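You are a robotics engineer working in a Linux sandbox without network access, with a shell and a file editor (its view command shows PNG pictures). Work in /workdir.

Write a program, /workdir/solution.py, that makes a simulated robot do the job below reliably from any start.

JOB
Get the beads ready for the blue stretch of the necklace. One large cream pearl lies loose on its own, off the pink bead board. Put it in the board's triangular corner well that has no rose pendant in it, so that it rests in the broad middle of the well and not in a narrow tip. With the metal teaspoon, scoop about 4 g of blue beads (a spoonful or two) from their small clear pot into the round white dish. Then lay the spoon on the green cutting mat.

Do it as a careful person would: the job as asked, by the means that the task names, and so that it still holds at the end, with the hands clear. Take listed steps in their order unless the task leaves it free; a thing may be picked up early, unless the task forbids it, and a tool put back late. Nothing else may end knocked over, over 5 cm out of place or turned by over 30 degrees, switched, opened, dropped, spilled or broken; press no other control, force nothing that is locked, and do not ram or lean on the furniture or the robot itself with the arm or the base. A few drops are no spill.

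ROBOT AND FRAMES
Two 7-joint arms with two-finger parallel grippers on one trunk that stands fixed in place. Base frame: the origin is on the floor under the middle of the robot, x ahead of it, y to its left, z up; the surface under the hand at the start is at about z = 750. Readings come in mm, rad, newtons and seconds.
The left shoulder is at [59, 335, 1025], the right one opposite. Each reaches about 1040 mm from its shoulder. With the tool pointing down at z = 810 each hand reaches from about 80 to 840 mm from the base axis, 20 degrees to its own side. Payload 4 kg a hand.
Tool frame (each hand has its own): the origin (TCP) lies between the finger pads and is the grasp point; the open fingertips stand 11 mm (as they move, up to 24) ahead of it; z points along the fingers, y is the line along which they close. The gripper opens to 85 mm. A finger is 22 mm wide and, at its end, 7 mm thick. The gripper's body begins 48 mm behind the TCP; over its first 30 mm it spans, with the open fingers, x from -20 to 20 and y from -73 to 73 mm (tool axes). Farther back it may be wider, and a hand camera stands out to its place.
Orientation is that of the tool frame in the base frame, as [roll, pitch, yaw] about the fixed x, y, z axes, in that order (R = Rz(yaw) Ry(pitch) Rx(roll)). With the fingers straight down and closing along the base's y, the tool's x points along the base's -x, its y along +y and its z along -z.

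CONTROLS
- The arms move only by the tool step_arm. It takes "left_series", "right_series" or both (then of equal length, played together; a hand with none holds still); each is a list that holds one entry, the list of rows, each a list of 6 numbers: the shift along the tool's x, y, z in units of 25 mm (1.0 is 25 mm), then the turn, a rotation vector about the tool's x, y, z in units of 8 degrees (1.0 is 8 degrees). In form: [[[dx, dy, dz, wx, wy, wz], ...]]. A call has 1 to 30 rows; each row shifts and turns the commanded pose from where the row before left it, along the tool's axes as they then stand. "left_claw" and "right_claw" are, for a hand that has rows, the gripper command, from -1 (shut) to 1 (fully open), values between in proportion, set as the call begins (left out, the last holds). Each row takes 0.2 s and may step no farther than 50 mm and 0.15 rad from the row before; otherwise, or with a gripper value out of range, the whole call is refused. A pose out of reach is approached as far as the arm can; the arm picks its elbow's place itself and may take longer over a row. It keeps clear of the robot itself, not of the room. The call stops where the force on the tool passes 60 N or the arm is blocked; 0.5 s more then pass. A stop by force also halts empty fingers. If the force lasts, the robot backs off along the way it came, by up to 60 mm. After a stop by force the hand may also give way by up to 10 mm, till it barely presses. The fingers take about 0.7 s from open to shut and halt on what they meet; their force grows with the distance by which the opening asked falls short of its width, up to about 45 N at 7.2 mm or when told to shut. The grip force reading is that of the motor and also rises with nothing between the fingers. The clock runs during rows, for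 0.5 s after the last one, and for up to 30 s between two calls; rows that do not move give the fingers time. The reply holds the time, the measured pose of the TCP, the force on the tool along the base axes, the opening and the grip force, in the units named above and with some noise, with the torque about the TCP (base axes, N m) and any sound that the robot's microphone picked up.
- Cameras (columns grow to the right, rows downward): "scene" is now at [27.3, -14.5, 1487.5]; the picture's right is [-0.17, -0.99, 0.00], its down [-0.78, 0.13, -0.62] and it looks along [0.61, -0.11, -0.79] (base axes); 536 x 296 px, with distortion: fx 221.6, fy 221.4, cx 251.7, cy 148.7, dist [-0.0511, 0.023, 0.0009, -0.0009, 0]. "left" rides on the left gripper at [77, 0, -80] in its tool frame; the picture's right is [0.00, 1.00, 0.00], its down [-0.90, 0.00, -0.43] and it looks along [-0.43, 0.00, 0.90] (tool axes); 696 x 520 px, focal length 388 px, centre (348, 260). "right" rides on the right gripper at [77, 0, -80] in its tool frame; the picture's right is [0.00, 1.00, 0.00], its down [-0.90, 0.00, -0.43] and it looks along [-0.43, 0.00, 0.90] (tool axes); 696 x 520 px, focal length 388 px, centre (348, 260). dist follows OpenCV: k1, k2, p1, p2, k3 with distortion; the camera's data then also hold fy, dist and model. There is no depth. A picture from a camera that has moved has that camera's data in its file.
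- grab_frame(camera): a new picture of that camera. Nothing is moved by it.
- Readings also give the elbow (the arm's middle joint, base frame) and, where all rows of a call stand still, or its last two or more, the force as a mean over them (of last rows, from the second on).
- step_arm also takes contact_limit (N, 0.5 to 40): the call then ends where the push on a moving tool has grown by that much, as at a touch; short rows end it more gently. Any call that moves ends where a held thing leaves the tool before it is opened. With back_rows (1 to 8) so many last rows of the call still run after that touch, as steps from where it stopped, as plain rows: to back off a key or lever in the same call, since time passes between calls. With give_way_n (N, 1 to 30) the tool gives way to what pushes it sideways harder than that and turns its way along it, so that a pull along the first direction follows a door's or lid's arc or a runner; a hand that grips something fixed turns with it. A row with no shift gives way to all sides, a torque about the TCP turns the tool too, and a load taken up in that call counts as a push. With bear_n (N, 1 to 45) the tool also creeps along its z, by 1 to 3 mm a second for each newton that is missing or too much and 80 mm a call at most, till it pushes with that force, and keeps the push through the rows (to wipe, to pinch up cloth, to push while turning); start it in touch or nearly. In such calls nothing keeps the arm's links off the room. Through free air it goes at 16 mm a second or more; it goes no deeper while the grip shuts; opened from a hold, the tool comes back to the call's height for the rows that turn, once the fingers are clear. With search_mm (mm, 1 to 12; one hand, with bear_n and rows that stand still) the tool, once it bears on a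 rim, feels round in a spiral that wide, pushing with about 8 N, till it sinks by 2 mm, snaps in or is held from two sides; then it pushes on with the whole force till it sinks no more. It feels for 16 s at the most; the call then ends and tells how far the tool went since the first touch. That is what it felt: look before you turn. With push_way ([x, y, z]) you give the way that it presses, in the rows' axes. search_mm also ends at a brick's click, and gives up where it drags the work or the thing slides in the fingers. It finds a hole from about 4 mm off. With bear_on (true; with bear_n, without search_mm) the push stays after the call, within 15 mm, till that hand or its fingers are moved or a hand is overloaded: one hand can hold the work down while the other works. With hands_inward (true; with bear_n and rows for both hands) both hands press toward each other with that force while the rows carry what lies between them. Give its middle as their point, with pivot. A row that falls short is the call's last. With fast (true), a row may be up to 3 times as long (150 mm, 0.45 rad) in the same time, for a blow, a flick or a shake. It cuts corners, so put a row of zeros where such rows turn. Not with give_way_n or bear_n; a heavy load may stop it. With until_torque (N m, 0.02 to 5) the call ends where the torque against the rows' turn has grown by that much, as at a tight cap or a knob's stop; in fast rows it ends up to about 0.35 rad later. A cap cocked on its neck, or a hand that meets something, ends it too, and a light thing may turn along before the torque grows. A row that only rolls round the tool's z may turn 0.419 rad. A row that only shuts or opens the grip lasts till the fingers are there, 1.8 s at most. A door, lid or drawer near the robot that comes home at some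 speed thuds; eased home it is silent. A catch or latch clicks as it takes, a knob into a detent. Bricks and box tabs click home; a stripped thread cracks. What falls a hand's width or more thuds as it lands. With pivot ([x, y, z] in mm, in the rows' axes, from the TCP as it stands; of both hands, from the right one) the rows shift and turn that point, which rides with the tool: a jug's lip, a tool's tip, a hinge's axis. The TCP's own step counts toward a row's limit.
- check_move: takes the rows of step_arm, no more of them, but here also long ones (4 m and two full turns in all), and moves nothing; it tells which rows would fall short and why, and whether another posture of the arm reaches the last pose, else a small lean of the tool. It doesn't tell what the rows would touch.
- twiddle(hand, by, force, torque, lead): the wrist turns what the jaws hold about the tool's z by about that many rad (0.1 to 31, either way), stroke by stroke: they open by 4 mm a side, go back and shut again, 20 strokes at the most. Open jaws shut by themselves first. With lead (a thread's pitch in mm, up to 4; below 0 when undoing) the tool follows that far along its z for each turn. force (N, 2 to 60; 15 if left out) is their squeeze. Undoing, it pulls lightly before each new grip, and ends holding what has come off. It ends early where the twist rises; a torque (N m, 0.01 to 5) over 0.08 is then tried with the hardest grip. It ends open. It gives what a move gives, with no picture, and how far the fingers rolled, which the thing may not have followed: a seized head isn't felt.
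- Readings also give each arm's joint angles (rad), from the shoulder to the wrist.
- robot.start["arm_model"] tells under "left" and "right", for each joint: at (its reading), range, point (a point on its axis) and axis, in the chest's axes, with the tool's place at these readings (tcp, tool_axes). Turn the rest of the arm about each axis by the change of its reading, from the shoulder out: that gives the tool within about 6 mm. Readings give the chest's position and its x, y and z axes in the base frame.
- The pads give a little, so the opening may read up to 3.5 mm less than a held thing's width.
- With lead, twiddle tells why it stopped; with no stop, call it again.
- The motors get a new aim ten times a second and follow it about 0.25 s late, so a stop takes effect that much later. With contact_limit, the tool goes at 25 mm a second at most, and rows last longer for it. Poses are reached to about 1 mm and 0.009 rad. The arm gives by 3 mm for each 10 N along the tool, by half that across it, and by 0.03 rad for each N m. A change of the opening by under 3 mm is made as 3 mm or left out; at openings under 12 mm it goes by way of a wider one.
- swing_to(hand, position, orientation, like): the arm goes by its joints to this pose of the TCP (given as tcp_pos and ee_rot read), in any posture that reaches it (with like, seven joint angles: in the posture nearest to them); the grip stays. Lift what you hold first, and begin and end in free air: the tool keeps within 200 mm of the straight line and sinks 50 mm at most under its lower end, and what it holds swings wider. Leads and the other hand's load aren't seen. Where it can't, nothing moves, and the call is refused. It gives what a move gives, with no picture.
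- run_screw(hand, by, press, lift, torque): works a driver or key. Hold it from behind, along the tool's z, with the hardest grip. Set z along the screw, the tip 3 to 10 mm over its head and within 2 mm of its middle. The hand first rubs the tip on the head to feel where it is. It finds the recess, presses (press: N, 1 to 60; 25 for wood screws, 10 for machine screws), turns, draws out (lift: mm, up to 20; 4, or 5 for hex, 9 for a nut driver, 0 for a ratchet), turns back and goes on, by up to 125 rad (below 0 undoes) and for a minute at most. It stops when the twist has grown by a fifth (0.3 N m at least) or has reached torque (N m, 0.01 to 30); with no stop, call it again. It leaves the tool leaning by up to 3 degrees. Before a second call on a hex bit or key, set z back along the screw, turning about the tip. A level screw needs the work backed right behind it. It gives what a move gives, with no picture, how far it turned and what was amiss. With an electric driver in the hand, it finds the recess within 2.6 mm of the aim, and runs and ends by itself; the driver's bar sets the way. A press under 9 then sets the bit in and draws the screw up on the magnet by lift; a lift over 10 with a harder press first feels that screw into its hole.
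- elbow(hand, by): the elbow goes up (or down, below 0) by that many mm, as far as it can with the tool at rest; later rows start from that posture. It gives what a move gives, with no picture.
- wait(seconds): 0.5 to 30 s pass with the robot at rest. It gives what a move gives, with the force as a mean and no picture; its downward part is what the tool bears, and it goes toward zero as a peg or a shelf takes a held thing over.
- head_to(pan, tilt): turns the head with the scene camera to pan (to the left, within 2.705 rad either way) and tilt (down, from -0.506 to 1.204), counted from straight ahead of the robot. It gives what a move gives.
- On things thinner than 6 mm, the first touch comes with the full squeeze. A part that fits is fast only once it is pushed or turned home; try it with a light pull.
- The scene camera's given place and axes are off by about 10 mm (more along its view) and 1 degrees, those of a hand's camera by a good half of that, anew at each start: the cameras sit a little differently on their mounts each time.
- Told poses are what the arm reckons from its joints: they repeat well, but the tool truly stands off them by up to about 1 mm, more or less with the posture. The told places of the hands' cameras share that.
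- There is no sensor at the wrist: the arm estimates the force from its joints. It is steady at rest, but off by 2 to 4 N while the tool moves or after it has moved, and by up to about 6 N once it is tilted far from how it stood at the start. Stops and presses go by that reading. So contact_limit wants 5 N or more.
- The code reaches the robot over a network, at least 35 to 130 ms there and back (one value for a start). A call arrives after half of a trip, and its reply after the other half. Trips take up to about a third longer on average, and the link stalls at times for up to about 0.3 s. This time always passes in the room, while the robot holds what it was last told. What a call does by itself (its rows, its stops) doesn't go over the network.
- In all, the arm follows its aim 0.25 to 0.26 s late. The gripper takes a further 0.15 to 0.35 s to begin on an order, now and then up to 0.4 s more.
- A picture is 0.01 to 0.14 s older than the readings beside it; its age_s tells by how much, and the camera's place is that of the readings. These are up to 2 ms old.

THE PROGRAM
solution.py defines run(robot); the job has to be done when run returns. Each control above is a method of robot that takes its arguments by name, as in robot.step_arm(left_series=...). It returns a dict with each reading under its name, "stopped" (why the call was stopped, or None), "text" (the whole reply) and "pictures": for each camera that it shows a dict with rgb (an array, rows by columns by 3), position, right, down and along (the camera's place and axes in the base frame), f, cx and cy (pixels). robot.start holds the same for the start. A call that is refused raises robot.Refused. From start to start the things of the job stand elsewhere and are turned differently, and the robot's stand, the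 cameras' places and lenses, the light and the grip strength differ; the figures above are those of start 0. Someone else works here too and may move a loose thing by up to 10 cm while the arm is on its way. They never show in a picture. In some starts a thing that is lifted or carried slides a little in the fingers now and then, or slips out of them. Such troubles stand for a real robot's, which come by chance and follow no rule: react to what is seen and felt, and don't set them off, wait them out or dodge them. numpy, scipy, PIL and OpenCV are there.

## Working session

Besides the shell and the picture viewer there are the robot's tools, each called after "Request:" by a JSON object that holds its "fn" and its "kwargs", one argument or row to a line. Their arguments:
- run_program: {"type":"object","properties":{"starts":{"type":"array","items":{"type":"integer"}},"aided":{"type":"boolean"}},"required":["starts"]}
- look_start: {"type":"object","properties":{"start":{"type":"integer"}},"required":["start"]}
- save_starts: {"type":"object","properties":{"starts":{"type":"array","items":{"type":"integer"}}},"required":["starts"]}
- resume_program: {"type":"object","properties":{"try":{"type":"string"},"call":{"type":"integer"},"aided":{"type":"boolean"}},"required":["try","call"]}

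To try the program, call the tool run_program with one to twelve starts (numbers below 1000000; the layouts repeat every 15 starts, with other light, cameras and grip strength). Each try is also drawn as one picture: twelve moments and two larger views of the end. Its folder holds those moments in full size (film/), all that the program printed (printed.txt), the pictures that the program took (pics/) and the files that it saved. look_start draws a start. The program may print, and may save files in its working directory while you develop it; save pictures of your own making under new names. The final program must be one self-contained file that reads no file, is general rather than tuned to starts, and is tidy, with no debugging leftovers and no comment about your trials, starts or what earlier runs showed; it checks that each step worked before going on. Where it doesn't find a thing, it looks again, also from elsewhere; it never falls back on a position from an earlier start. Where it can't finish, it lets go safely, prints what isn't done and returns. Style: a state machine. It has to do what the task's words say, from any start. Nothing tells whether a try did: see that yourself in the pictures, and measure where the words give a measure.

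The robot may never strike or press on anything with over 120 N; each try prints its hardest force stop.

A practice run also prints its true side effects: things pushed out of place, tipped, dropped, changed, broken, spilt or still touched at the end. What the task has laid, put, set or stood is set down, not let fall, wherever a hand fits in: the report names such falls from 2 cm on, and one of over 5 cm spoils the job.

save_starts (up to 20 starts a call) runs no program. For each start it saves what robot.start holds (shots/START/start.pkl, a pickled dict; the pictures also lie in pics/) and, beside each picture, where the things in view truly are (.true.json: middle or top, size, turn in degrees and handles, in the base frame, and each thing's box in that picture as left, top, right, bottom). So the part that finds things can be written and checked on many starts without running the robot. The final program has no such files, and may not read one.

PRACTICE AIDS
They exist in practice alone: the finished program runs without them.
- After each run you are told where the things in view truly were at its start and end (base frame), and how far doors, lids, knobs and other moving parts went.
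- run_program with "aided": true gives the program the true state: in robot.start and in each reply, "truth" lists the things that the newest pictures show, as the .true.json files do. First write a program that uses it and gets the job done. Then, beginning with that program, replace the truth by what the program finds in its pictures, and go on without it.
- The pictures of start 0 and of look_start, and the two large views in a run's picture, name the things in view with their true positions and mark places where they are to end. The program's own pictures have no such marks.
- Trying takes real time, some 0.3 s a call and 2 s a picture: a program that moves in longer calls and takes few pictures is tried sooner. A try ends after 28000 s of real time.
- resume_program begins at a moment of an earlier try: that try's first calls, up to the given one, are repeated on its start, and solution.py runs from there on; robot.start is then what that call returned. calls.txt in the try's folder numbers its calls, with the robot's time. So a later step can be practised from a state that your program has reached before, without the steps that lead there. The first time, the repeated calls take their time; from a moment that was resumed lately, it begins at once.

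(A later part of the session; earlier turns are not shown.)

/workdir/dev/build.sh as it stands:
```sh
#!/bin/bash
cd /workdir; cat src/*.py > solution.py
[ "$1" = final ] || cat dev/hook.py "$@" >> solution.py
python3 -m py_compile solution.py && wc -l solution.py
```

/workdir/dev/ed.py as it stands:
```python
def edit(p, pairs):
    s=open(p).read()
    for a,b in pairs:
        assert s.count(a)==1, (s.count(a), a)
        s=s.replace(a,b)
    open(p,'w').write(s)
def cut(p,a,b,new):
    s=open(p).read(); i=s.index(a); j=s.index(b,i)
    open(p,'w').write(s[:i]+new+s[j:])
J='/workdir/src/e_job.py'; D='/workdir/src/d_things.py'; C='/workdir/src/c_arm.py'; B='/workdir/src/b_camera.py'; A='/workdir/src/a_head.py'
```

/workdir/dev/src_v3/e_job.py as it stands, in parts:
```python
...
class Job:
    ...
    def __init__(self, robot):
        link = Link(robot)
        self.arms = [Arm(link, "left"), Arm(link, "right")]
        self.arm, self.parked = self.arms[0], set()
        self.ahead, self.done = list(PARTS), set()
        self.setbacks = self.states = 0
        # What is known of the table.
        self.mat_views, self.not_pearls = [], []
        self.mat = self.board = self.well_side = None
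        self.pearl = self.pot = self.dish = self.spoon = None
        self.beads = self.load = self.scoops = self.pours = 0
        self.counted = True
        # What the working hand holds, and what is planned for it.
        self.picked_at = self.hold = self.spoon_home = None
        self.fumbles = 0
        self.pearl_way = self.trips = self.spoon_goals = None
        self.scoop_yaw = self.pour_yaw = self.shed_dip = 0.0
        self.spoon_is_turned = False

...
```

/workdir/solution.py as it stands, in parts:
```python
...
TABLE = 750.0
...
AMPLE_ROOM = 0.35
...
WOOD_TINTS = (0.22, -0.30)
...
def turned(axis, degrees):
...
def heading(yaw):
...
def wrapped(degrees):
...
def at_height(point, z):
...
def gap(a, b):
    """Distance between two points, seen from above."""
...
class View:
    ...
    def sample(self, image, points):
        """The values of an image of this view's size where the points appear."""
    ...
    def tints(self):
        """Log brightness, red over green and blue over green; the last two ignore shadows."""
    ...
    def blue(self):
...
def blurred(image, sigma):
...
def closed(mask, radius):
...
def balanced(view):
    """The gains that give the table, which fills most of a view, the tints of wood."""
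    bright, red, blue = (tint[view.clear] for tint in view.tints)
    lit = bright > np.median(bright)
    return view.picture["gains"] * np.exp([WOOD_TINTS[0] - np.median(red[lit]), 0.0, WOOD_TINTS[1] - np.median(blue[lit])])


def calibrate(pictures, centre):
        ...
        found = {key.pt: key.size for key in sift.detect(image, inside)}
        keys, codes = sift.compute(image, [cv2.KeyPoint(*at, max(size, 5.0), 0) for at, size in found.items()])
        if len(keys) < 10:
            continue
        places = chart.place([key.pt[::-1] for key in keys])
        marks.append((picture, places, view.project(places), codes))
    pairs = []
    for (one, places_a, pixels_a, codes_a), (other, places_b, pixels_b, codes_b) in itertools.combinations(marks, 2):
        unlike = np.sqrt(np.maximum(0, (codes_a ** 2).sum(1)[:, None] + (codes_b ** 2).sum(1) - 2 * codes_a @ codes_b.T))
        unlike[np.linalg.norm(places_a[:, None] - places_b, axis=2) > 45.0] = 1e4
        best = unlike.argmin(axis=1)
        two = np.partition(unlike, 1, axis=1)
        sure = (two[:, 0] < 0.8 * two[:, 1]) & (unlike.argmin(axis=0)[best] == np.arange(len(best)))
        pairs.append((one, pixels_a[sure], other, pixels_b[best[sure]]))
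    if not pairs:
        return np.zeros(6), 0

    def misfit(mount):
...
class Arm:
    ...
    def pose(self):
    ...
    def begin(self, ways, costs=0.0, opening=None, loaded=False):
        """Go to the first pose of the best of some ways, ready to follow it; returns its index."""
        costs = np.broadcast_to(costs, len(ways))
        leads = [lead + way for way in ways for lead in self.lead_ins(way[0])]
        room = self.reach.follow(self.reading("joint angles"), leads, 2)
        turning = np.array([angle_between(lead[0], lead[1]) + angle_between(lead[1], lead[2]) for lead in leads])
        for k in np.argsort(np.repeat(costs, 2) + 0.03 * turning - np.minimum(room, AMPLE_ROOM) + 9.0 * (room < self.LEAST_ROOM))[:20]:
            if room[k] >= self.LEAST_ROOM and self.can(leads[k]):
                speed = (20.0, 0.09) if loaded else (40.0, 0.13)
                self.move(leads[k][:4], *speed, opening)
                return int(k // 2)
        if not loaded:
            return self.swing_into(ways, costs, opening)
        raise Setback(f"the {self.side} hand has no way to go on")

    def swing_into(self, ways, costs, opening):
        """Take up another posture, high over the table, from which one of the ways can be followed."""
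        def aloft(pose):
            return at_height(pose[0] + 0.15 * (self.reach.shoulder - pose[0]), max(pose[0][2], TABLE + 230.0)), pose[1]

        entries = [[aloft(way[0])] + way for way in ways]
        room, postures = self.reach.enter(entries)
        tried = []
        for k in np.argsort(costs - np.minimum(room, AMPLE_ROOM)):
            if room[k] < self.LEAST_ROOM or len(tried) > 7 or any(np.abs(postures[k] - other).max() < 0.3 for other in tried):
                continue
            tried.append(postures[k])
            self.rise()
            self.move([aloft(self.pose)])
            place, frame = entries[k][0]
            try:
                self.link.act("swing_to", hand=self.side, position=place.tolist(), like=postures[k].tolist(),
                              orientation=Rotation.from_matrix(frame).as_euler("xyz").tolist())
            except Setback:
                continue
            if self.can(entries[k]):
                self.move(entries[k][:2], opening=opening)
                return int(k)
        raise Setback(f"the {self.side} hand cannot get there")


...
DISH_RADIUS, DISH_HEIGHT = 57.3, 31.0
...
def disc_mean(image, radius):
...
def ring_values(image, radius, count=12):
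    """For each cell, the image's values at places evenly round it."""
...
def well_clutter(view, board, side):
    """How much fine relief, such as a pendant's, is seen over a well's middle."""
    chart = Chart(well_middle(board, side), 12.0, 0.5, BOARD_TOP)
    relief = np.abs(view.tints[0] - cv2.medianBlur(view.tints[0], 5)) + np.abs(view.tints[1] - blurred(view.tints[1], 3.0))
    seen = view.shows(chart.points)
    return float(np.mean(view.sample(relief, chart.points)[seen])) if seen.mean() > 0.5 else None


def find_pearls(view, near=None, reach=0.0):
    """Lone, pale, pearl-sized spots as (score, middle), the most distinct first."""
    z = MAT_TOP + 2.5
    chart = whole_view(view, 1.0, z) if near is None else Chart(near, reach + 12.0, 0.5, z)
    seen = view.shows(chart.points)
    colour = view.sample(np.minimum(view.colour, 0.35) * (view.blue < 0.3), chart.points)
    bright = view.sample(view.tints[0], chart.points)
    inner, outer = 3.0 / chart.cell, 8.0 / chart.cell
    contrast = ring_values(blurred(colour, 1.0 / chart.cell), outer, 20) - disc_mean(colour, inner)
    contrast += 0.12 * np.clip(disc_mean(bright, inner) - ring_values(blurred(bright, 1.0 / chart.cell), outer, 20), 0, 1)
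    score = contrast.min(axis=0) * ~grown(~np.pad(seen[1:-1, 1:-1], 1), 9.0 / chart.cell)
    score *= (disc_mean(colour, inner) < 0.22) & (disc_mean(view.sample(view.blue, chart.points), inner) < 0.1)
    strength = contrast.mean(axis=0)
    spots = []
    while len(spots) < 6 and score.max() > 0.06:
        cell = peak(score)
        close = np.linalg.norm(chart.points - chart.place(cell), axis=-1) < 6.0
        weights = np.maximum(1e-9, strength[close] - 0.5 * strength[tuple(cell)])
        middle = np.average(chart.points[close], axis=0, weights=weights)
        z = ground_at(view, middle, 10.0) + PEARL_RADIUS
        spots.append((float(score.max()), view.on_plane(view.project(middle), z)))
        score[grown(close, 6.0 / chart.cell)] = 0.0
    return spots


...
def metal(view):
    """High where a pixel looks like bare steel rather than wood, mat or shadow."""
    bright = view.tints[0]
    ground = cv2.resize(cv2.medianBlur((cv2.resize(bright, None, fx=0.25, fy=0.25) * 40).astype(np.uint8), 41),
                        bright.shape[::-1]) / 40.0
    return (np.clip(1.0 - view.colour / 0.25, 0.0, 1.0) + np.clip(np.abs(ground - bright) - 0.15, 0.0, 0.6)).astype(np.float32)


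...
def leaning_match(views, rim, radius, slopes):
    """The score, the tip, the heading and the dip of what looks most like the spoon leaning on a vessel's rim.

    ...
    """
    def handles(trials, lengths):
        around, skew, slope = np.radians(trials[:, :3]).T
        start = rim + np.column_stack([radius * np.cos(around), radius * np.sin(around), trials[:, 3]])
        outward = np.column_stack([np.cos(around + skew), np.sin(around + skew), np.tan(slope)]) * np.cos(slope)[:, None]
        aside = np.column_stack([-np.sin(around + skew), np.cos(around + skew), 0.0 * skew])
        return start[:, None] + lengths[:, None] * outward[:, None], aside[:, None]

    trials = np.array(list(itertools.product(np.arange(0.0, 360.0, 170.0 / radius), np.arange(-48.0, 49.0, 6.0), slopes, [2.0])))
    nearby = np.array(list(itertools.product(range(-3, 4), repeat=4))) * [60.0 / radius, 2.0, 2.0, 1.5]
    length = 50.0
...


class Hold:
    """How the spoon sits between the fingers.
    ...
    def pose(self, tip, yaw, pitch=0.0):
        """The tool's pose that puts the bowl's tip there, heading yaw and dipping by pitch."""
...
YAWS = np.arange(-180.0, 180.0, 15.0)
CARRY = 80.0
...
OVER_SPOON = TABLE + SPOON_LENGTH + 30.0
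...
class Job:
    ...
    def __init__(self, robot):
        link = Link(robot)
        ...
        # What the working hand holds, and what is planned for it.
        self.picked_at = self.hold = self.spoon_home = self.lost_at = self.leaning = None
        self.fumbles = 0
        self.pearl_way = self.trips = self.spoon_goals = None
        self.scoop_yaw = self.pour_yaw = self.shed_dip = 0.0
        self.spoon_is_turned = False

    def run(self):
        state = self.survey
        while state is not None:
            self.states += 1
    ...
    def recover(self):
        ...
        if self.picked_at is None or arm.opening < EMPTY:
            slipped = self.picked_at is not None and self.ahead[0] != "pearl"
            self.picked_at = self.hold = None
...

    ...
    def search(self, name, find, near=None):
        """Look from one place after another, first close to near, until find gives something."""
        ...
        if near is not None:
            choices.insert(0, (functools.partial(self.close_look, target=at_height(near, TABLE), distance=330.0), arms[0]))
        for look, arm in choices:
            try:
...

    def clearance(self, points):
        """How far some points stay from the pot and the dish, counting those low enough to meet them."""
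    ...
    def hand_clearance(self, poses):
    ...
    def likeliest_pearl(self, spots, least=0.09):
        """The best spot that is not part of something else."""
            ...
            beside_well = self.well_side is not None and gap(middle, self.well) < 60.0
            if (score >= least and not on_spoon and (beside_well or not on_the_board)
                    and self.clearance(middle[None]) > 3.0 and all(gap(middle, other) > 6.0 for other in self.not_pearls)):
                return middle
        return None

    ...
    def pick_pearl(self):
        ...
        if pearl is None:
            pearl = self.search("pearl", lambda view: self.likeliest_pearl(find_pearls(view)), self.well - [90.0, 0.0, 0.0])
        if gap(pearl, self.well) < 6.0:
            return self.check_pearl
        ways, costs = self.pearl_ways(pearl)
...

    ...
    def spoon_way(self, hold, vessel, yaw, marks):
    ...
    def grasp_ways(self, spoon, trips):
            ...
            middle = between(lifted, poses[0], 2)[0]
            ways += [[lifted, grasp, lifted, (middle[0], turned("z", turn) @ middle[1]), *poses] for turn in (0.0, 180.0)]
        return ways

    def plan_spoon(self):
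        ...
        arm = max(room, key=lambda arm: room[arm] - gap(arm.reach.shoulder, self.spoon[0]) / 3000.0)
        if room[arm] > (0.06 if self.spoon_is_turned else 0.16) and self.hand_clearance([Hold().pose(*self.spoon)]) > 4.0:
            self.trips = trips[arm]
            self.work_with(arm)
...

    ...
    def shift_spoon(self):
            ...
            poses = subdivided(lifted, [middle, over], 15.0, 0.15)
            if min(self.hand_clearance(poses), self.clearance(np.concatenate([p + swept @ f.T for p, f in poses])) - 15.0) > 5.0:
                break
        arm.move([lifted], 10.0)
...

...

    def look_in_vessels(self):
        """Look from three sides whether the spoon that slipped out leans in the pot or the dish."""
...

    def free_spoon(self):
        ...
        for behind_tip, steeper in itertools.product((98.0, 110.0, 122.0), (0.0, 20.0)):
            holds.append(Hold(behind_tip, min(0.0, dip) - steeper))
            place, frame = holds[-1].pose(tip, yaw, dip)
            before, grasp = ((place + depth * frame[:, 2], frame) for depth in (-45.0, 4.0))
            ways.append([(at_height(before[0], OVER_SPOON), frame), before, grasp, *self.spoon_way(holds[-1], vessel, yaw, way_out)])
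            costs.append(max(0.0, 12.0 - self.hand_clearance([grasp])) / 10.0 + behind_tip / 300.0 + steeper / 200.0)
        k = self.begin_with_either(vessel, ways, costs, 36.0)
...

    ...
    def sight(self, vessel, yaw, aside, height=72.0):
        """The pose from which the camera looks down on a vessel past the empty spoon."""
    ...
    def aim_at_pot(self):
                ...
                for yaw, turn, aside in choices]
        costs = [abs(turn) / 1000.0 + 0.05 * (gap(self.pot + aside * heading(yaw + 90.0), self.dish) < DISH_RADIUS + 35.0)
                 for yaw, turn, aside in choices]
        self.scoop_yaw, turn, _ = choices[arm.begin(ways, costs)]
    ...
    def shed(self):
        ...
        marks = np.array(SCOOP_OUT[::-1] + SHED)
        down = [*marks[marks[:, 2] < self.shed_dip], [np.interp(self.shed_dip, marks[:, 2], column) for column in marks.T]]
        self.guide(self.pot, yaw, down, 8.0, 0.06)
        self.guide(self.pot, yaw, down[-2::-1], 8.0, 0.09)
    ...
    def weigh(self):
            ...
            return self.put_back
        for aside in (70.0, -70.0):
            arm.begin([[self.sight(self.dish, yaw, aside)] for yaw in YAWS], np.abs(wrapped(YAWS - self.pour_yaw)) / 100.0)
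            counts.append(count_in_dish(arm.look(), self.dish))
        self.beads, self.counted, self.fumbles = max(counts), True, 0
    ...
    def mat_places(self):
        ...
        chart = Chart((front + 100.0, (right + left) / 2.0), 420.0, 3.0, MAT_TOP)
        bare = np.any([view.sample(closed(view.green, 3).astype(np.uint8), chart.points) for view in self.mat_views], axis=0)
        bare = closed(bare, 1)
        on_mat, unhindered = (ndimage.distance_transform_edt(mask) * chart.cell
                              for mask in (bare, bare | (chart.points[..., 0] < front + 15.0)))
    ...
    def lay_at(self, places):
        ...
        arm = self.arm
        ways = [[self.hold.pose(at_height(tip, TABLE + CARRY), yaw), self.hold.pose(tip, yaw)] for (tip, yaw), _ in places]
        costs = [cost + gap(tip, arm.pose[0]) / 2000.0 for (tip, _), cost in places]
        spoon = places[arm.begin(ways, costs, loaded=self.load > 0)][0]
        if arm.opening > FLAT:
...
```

```bash
cd /workdir && cat > /tmp/e.py <<'E'
exec(open('/workdir/dev/ed.py').read())
edit(J,[('slipped = self.picked_at is not None and self.ahead[0] != "pearl"','slipped = self.picked_at is not None and self.spoon_home is not None')])
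E
python /tmp/e.py; dev/build.sh final; python - <<'E'
import ast,re,collections
src=open('/workdir/solution.py').read(); t=ast.parse(src)
words=collections.Counter(re.findall(r'[A-Za-z_]\w*',src))
defs=set()
for n in ast.walk(t):
    if isinstance(n,(ast.FunctionDef,ast.ClassDef)): defs.add(n.name)
    if isinstance(n,ast.Name) and isinstance(n.ctx,ast.Store): defs.add(n.id)
    if isinstance(n,ast.Attribute) and isinstance(n.ctx,ast.Store): defs.add(n.attr)
print('once:',[d for d in defs if words[d]<2])
for f in ast.walk(t):
    if isinstance(f,ast.FunctionDef):
        st={n.id for n in ast.walk(f) if isinstance(n,ast.Name) and isinstance(n.ctx,ast.Store)}|{a.arg for a in f.args.args}
        ld={n.id for n in ast.walk(f) if isinstance(n,ast.Name) and isinstance(n.ctx,ast.Load)}
        u=st-ld-{'_','self'}
        if u: print(f.name,u)
loads={n.attr for n in ast.walk(t) if isinstance(n,ast.Attribute) and isinstance(n.ctx,ast.Load)}
print('attrs never read',{n.attr for n in ast.walk(t) if isinstance(n,ast.Attribute) and isinstance(n.ctx,ast.Store)}-loads)
L=src.split('\n'); print(collections.Counter(min(len(l)//10*10,140) for l in L if len(l)>110))
for i,l in enumerate(L):
    if len(l)>120: print(i+1,len(l),l.strip()[:70])
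E
grep -n "#" solution.py | grep -v -- "-----"
```

```text
1732 solution.py
once: []
attrs never read set()
Counter({110: 33, 120: 22, 130: 2})
283 123 return view.picture["gains"] * np.exp([WOOD_TINTS[0] - np.median(red[l
309 121 unlike = np.sqrt(np.maximum(0, (codes_a ** 2).sum(1)[:, None] + (codes
519 135 for k in np.argsort(np.repeat(costs, 2) + 0.03 * turning - np.minimum(
537 126 if room[k] < self.LEAST_ROOM or len(tried) > 7 or any(np.abs(postures[
654 123 relief = np.abs(view.tints[0] - cv2.medianBlur(view.tints[0], 5)) + np
668 122 contrast += 0.12 * np.clip(disc_mean(bright, inner) - ring_values(blur
773 127 return (np.clip(1.0 - view.colour / 0.25, 0.0, 1.0) + np.clip(np.abs(g
847 121 outward = np.column_stack([np.cos(around + skew), np.sin(around + skew
851 129 trials = np.array(list(itertools.product(np.arange(0.0, 360.0, 170.0 /
1154 123 choices.insert(0, (functools.partial(self.close_look, target=at_height
1263 123 and self.clearance(middle[None]) > 3.0 and all(gap(middle, other) > 6.
1287 124 pearl = self.search("pearl", lambda view: self.likeliest_pearl(find_pe
1369 122 ways += [[lifted, grasp, lifted, (middle[0], turned("z", turn) @ middl
1391 122 if room[arm] > (0.06 if self.spoon_is_turned else 0.16) and self.hand_
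1470 129 if min(self.hand_clearance(poses), self.clearance(np.concatenate([p + 
1531 133 ways.append([(at_height(before[0], OVER_SPOON), frame), before, grasp,
1593 122 costs = [abs(turn) / 1000.0 + 0.05 * (gap(self.pot + aside * heading(y
1629 123 down = [*marks[marks[:, 2] < self.shed_dip], [np.interp(self.shed_dip,
1665 123 arm.begin([[self.sight(self.dish, yaw, aside)] for yaw in YAWS], np.ab
1679 125 bare = np.any([view.sample(closed(view.green, 3).astype(np.uint8), cha
1705 123 ways = [[self.hold.pose(at_height(tip, TABLE + CARRY), yaw), self.hold
565:# Distance behind the bowl's tip, half width, and height over the bowl's rim.
944:# The nearly shut gripper's outer points, in the tool frame.
950:# The height at which a hand clears a spoon that stands in the pot.
952:# Where a hand looks down from, ahead of the robot and to the hand's own side.
955:# Ways of the bowl's tip: ahead of the vessel's middle, height over the table, dip.
961:# While pouring, the fingers and the handle stay higher than the pot, which may stand behind the dish.
968:# Beads that stay in the bowl, and the dip at which the others roll off.
970:# Openings under which the fingers hold nothing, and hold the handle by its flat sides.
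989:        # What is known of the table.
995:        # What the working hand holds, and what is planned for it.
1514:        # Only a spoon that lies flat appears at the same place of the table from two sides.
```

```bash
cd /workdir && cat > /tmp/e.py <<'E'
exec(open('/workdir/dev/ed.py').read())
edit(B,[
('''    return view.picture["gains"] * np.exp([WOOD_TINTS[0] - np.median(red[lit]), 0.0, WOOD_TINTS[1] - np.median(blue[lit])])''',
'''    cast = np.array([np.median(red[lit]) - WOOD_TINTS[0], 0.0, np.median(blue[lit]) - WOOD_TINTS[1]])
    return view.picture["gains"] * np.exp(-cast)'''),
('''        unlike = np.sqrt(np.maximum(0, (codes_a ** 2).sum(1)[:, None] + (codes_b ** 2).sum(1) - 2 * codes_a @ codes_b.T))
''','''        squares = (codes_a ** 2).sum(1)[:, None] + (codes_b ** 2).sum(1) - 2 * codes_a @ codes_b.T
        unlike = np.sqrt(np.maximum(0, squares))
'''),
])
edit(C,[
('''        for k in np.argsort(np.repeat(costs, 2) + 0.03 * turning - np.minimum(room, AMPLE_ROOM) + 9.0 * (room < self.LEAST_ROOM))[:20]:
''','''        ranks = np.repeat(costs, 2) + 0.03 * turning - np.minimum(room, AMPLE_ROOM) + 9.0 * (room < self.LEAST_ROOM)
        for k in np.argsort(ranks)[:20]:
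'''),
('''            if room[k] < self.LEAST_ROOM or len(tried) > 7 or any(np.abs(postures[k] - other).max() < 0.3 for other in tried):
''','''            if (room[k] < self.LEAST_ROOM or len(tried) > 7
                    or any(np.abs(postures[k] - other).max() < 0.3 for other in tried)):
'''),
])
edit(D,[
('''    relief = np.abs(view.tints[0] - cv2.medianBlur(view.tints[0], 5)) + np.abs(view.tints[1] - blurred(view.tints[1], 3.0))
''','''    bright, red, _ = view.tints
    relief = np.abs(bright - cv2.medianBlur(bright, 5)) + np.abs(red - blurred(red, 3.0))
'''),
('''    contrast += 0.12 * np.clip(disc_mean(bright, inner) - ring_values(blurred(bright, 1.0 / chart.cell), outer, 20), 0, 1)
''','''    brighter = disc_mean(bright, inner) - ring_values(blurred(bright, 1.0 / chart.cell), outer, 20)
    contrast += 0.12 * np.clip(brighter, 0.0, 1.0)
'''),
('''    return (np.clip(1.0 - view.colour / 0.25, 0.0, 1.0) + np.clip(np.abs(ground - bright) - 0.15, 0.0, 0.6)).astype(np.float32)
''','''    greyness = np.clip(1.0 - view.colour / 0.25, 0.0, 1.0)
    return (greyness + np.clip(np.abs(ground - bright) - 0.15, 0.0, 0.6)).astype(np.float32)
'''),
('''        outward = np.column_stack([np.cos(around + skew), np.sin(around + skew), np.tan(slope)]) * np.cos(slope)[:, None]
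        aside = np.column_stack([-np.sin(around + skew), np.cos(around + skew), 0.0 * skew])
''','''        cos, sin = np.cos(around + skew), np.sin(around + skew)
        outward = np.column_stack([cos * np.cos(slope), sin * np.cos(slope), np.sin(slope)])
        aside = np.column_stack([-sin, cos, 0.0 * skew])
'''),
('''    trials = np.array(list(itertools.product(np.arange(0.0, 360.0, 170.0 / radius), np.arange(-48.0, 49.0, 6.0), slopes, [2.0])))
''','''    bearings, skews = np.arange(0.0, 360.0, 170.0 / radius), np.arange(-48.0, 49.0, 6.0)
    trials = np.array(list(itertools.product(bearings, skews, slopes, [2.0])))
'''),
])
edit(J,[
('''            choices.insert(0, (functools.partial(self.close_look, target=at_height(near, TABLE), distance=330.0), arms[0]))
''','''            close = functools.partial(self.close_look, target=at_height(near, TABLE), distance=330.0)
            choices.insert(0, (close, arms[0]))
'''),
('''            if (score >= least and not on_spoon and (beside_well or not on_the_board)
                    and self.clearance(middle[None]) > 3.0 and all(gap(middle, other) > 6.0 for other in self.not_pearls)):
''','''            ruled_out = any(gap(middle, other) <= 6.0 for other in self.not_pearls)
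            if (score >= least and not on_spoon and not ruled_out and (beside_well or not on_the_board)
                    and self.clearance(middle[None]) > 3.0):
'''),
('''            pearl = self.search("pearl", lambda view: self.likeliest_pearl(find_pearls(view)), self.well - [90.0, 0.0, 0.0])
''','''            pearl = self.search("pearl", lambda view: self.likeliest_pearl(find_pearls(view)),
                                near=self.well - [90.0, 0.0, 0.0])
'''),
('''            ways += [[lifted, grasp, lifted, (middle[0], turned("z", turn) @ middle[1]), *poses] for turn in (0.0, 180.0)]
''','''            for turn in (0.0, 180.0):
                ways.append([lifted, grasp, lifted, (middle[0], turned("z", turn) @ middle[1]), *poses])
'''),
('''        if room[arm] > (0.06 if self.spoon_is_turned else 0.16) and self.hand_clearance([Hold().pose(*self.spoon)]) > 4.0:
''','''        enough_room = 0.06 if self.spoon_is_turned else 0.16
        if room[arm] > enough_room and self.hand_clearance([Hold().pose(*self.spoon)]) > 4.0:
'''),
('''            if min(self.hand_clearance(poses), self.clearance(np.concatenate([p + swept @ f.T for p, f in poses])) - 15.0) > 5.0:
''','''            carried = np.concatenate([place + swept @ frame.T for place, frame in poses])
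            if self.hand_clearance(poses) > 5.0 and self.clearance(carried) > 20.0:
'''),
('''            holds.append(Hold(behind_tip, min(0.0, dip) - steeper))
            place, frame = holds[-1].pose(tip, yaw, dip)
''','''            hold = Hold(behind_tip, min(0.0, dip) - steeper)
            place, frame = hold.pose(tip, yaw, dip)
'''),
('''            ways.append([(at_height(before[0], OVER_SPOON), frame), before, grasp, *self.spoon_way(holds[-1], vessel, yaw, way_out)])
''','''            over = at_height(before[0], OVER_SPOON), frame
            holds.append(hold)
            ways.append([over, before, grasp, *self.spoon_way(hold, vessel, yaw, way_out)])
'''),
('''        costs = [abs(turn) / 1000.0 + 0.05 * (gap(self.pot + aside * heading(yaw + 90.0), self.dish) < DISH_RADIUS + 35.0)
''','''        costs = [abs(turn) / 1000.0
                 + 0.05 * (gap(self.pot + aside * heading(yaw + 90.0), self.dish) < DISH_RADIUS + 35.0)
'''),
('''        down = [*marks[marks[:, 2] < self.shed_dip], [np.interp(self.shed_dip, marks[:, 2], column) for column in marks.T]]
''','''        steepest = [np.interp(self.shed_dip, marks[:, 2], column) for column in marks.T]
        down = [*marks[marks[:, 2] < self.shed_dip], steepest]
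'''),
('''        for aside in (70.0, -70.0):
            arm.begin([[self.sight(self.dish, yaw, aside)] for yaw in YAWS], np.abs(wrapped(YAWS - self.pour_yaw)) / 100.0)
''','''        costs = np.abs(wrapped(YAWS - self.pour_yaw)) / 100.0
        for aside in (70.0, -70.0):
            arm.begin([[self.sight(self.dish, yaw, aside)] for yaw in YAWS], costs)
'''),
('''        bare = np.any([view.sample(closed(view.green, 3).astype(np.uint8), chart.points) for view in self.mat_views], axis=0)
        bare = closed(bare, 1)
''','''        greens = [view.sample(closed(view.green, 3).astype(np.uint8), chart.points) for view in self.mat_views]
        bare = closed(np.any(greens, axis=0), 1)
'''),
('''        ways = [[self.hold.pose(at_height(tip, TABLE + CARRY), yaw), self.hold.pose(tip, yaw)] for (tip, yaw), _ in places]
''','''        ways = [[self.hold.pose(at_height(tip, TABLE + CARRY), yaw), self.hold.pose(tip, yaw)]
                for (tip, yaw), _ in places]
'''),
('''        self.picked_at = self.hold = self.spoon_home = self.lost_at = self.leaning = None
''','''        self.picked_at = self.hold = self.spoon_home = None
'''),
('''        self.spoon_is_turned = False

    def run(self):''','''        self.spoon_is_turned = False
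        # Where the hand was when the spoon slipped out, and how the spoon then leans in a vessel.
        self.lost_at = self.leaning = None

    def run(self):'''),
('''    def look_in_vessels(self):''','''    # ------------------------------------------------------------ getting back a spoon that slipped out

    def look_in_vessels(self):'''),
])
E
python /tmp/e.py; dev/build.sh final; awk 'length>120{print FILENAME": "FNR": "length}' solution.py; grep -n "open(\|pickle\|truth\|import " solution.py
```

```text
1757 solution.py
7:import functools
8:import itertools
10:import cv2
11:import numpy as np
12:from scipy import ndimage, optimize
13:from scipy.spatial.transform import Rotation
```

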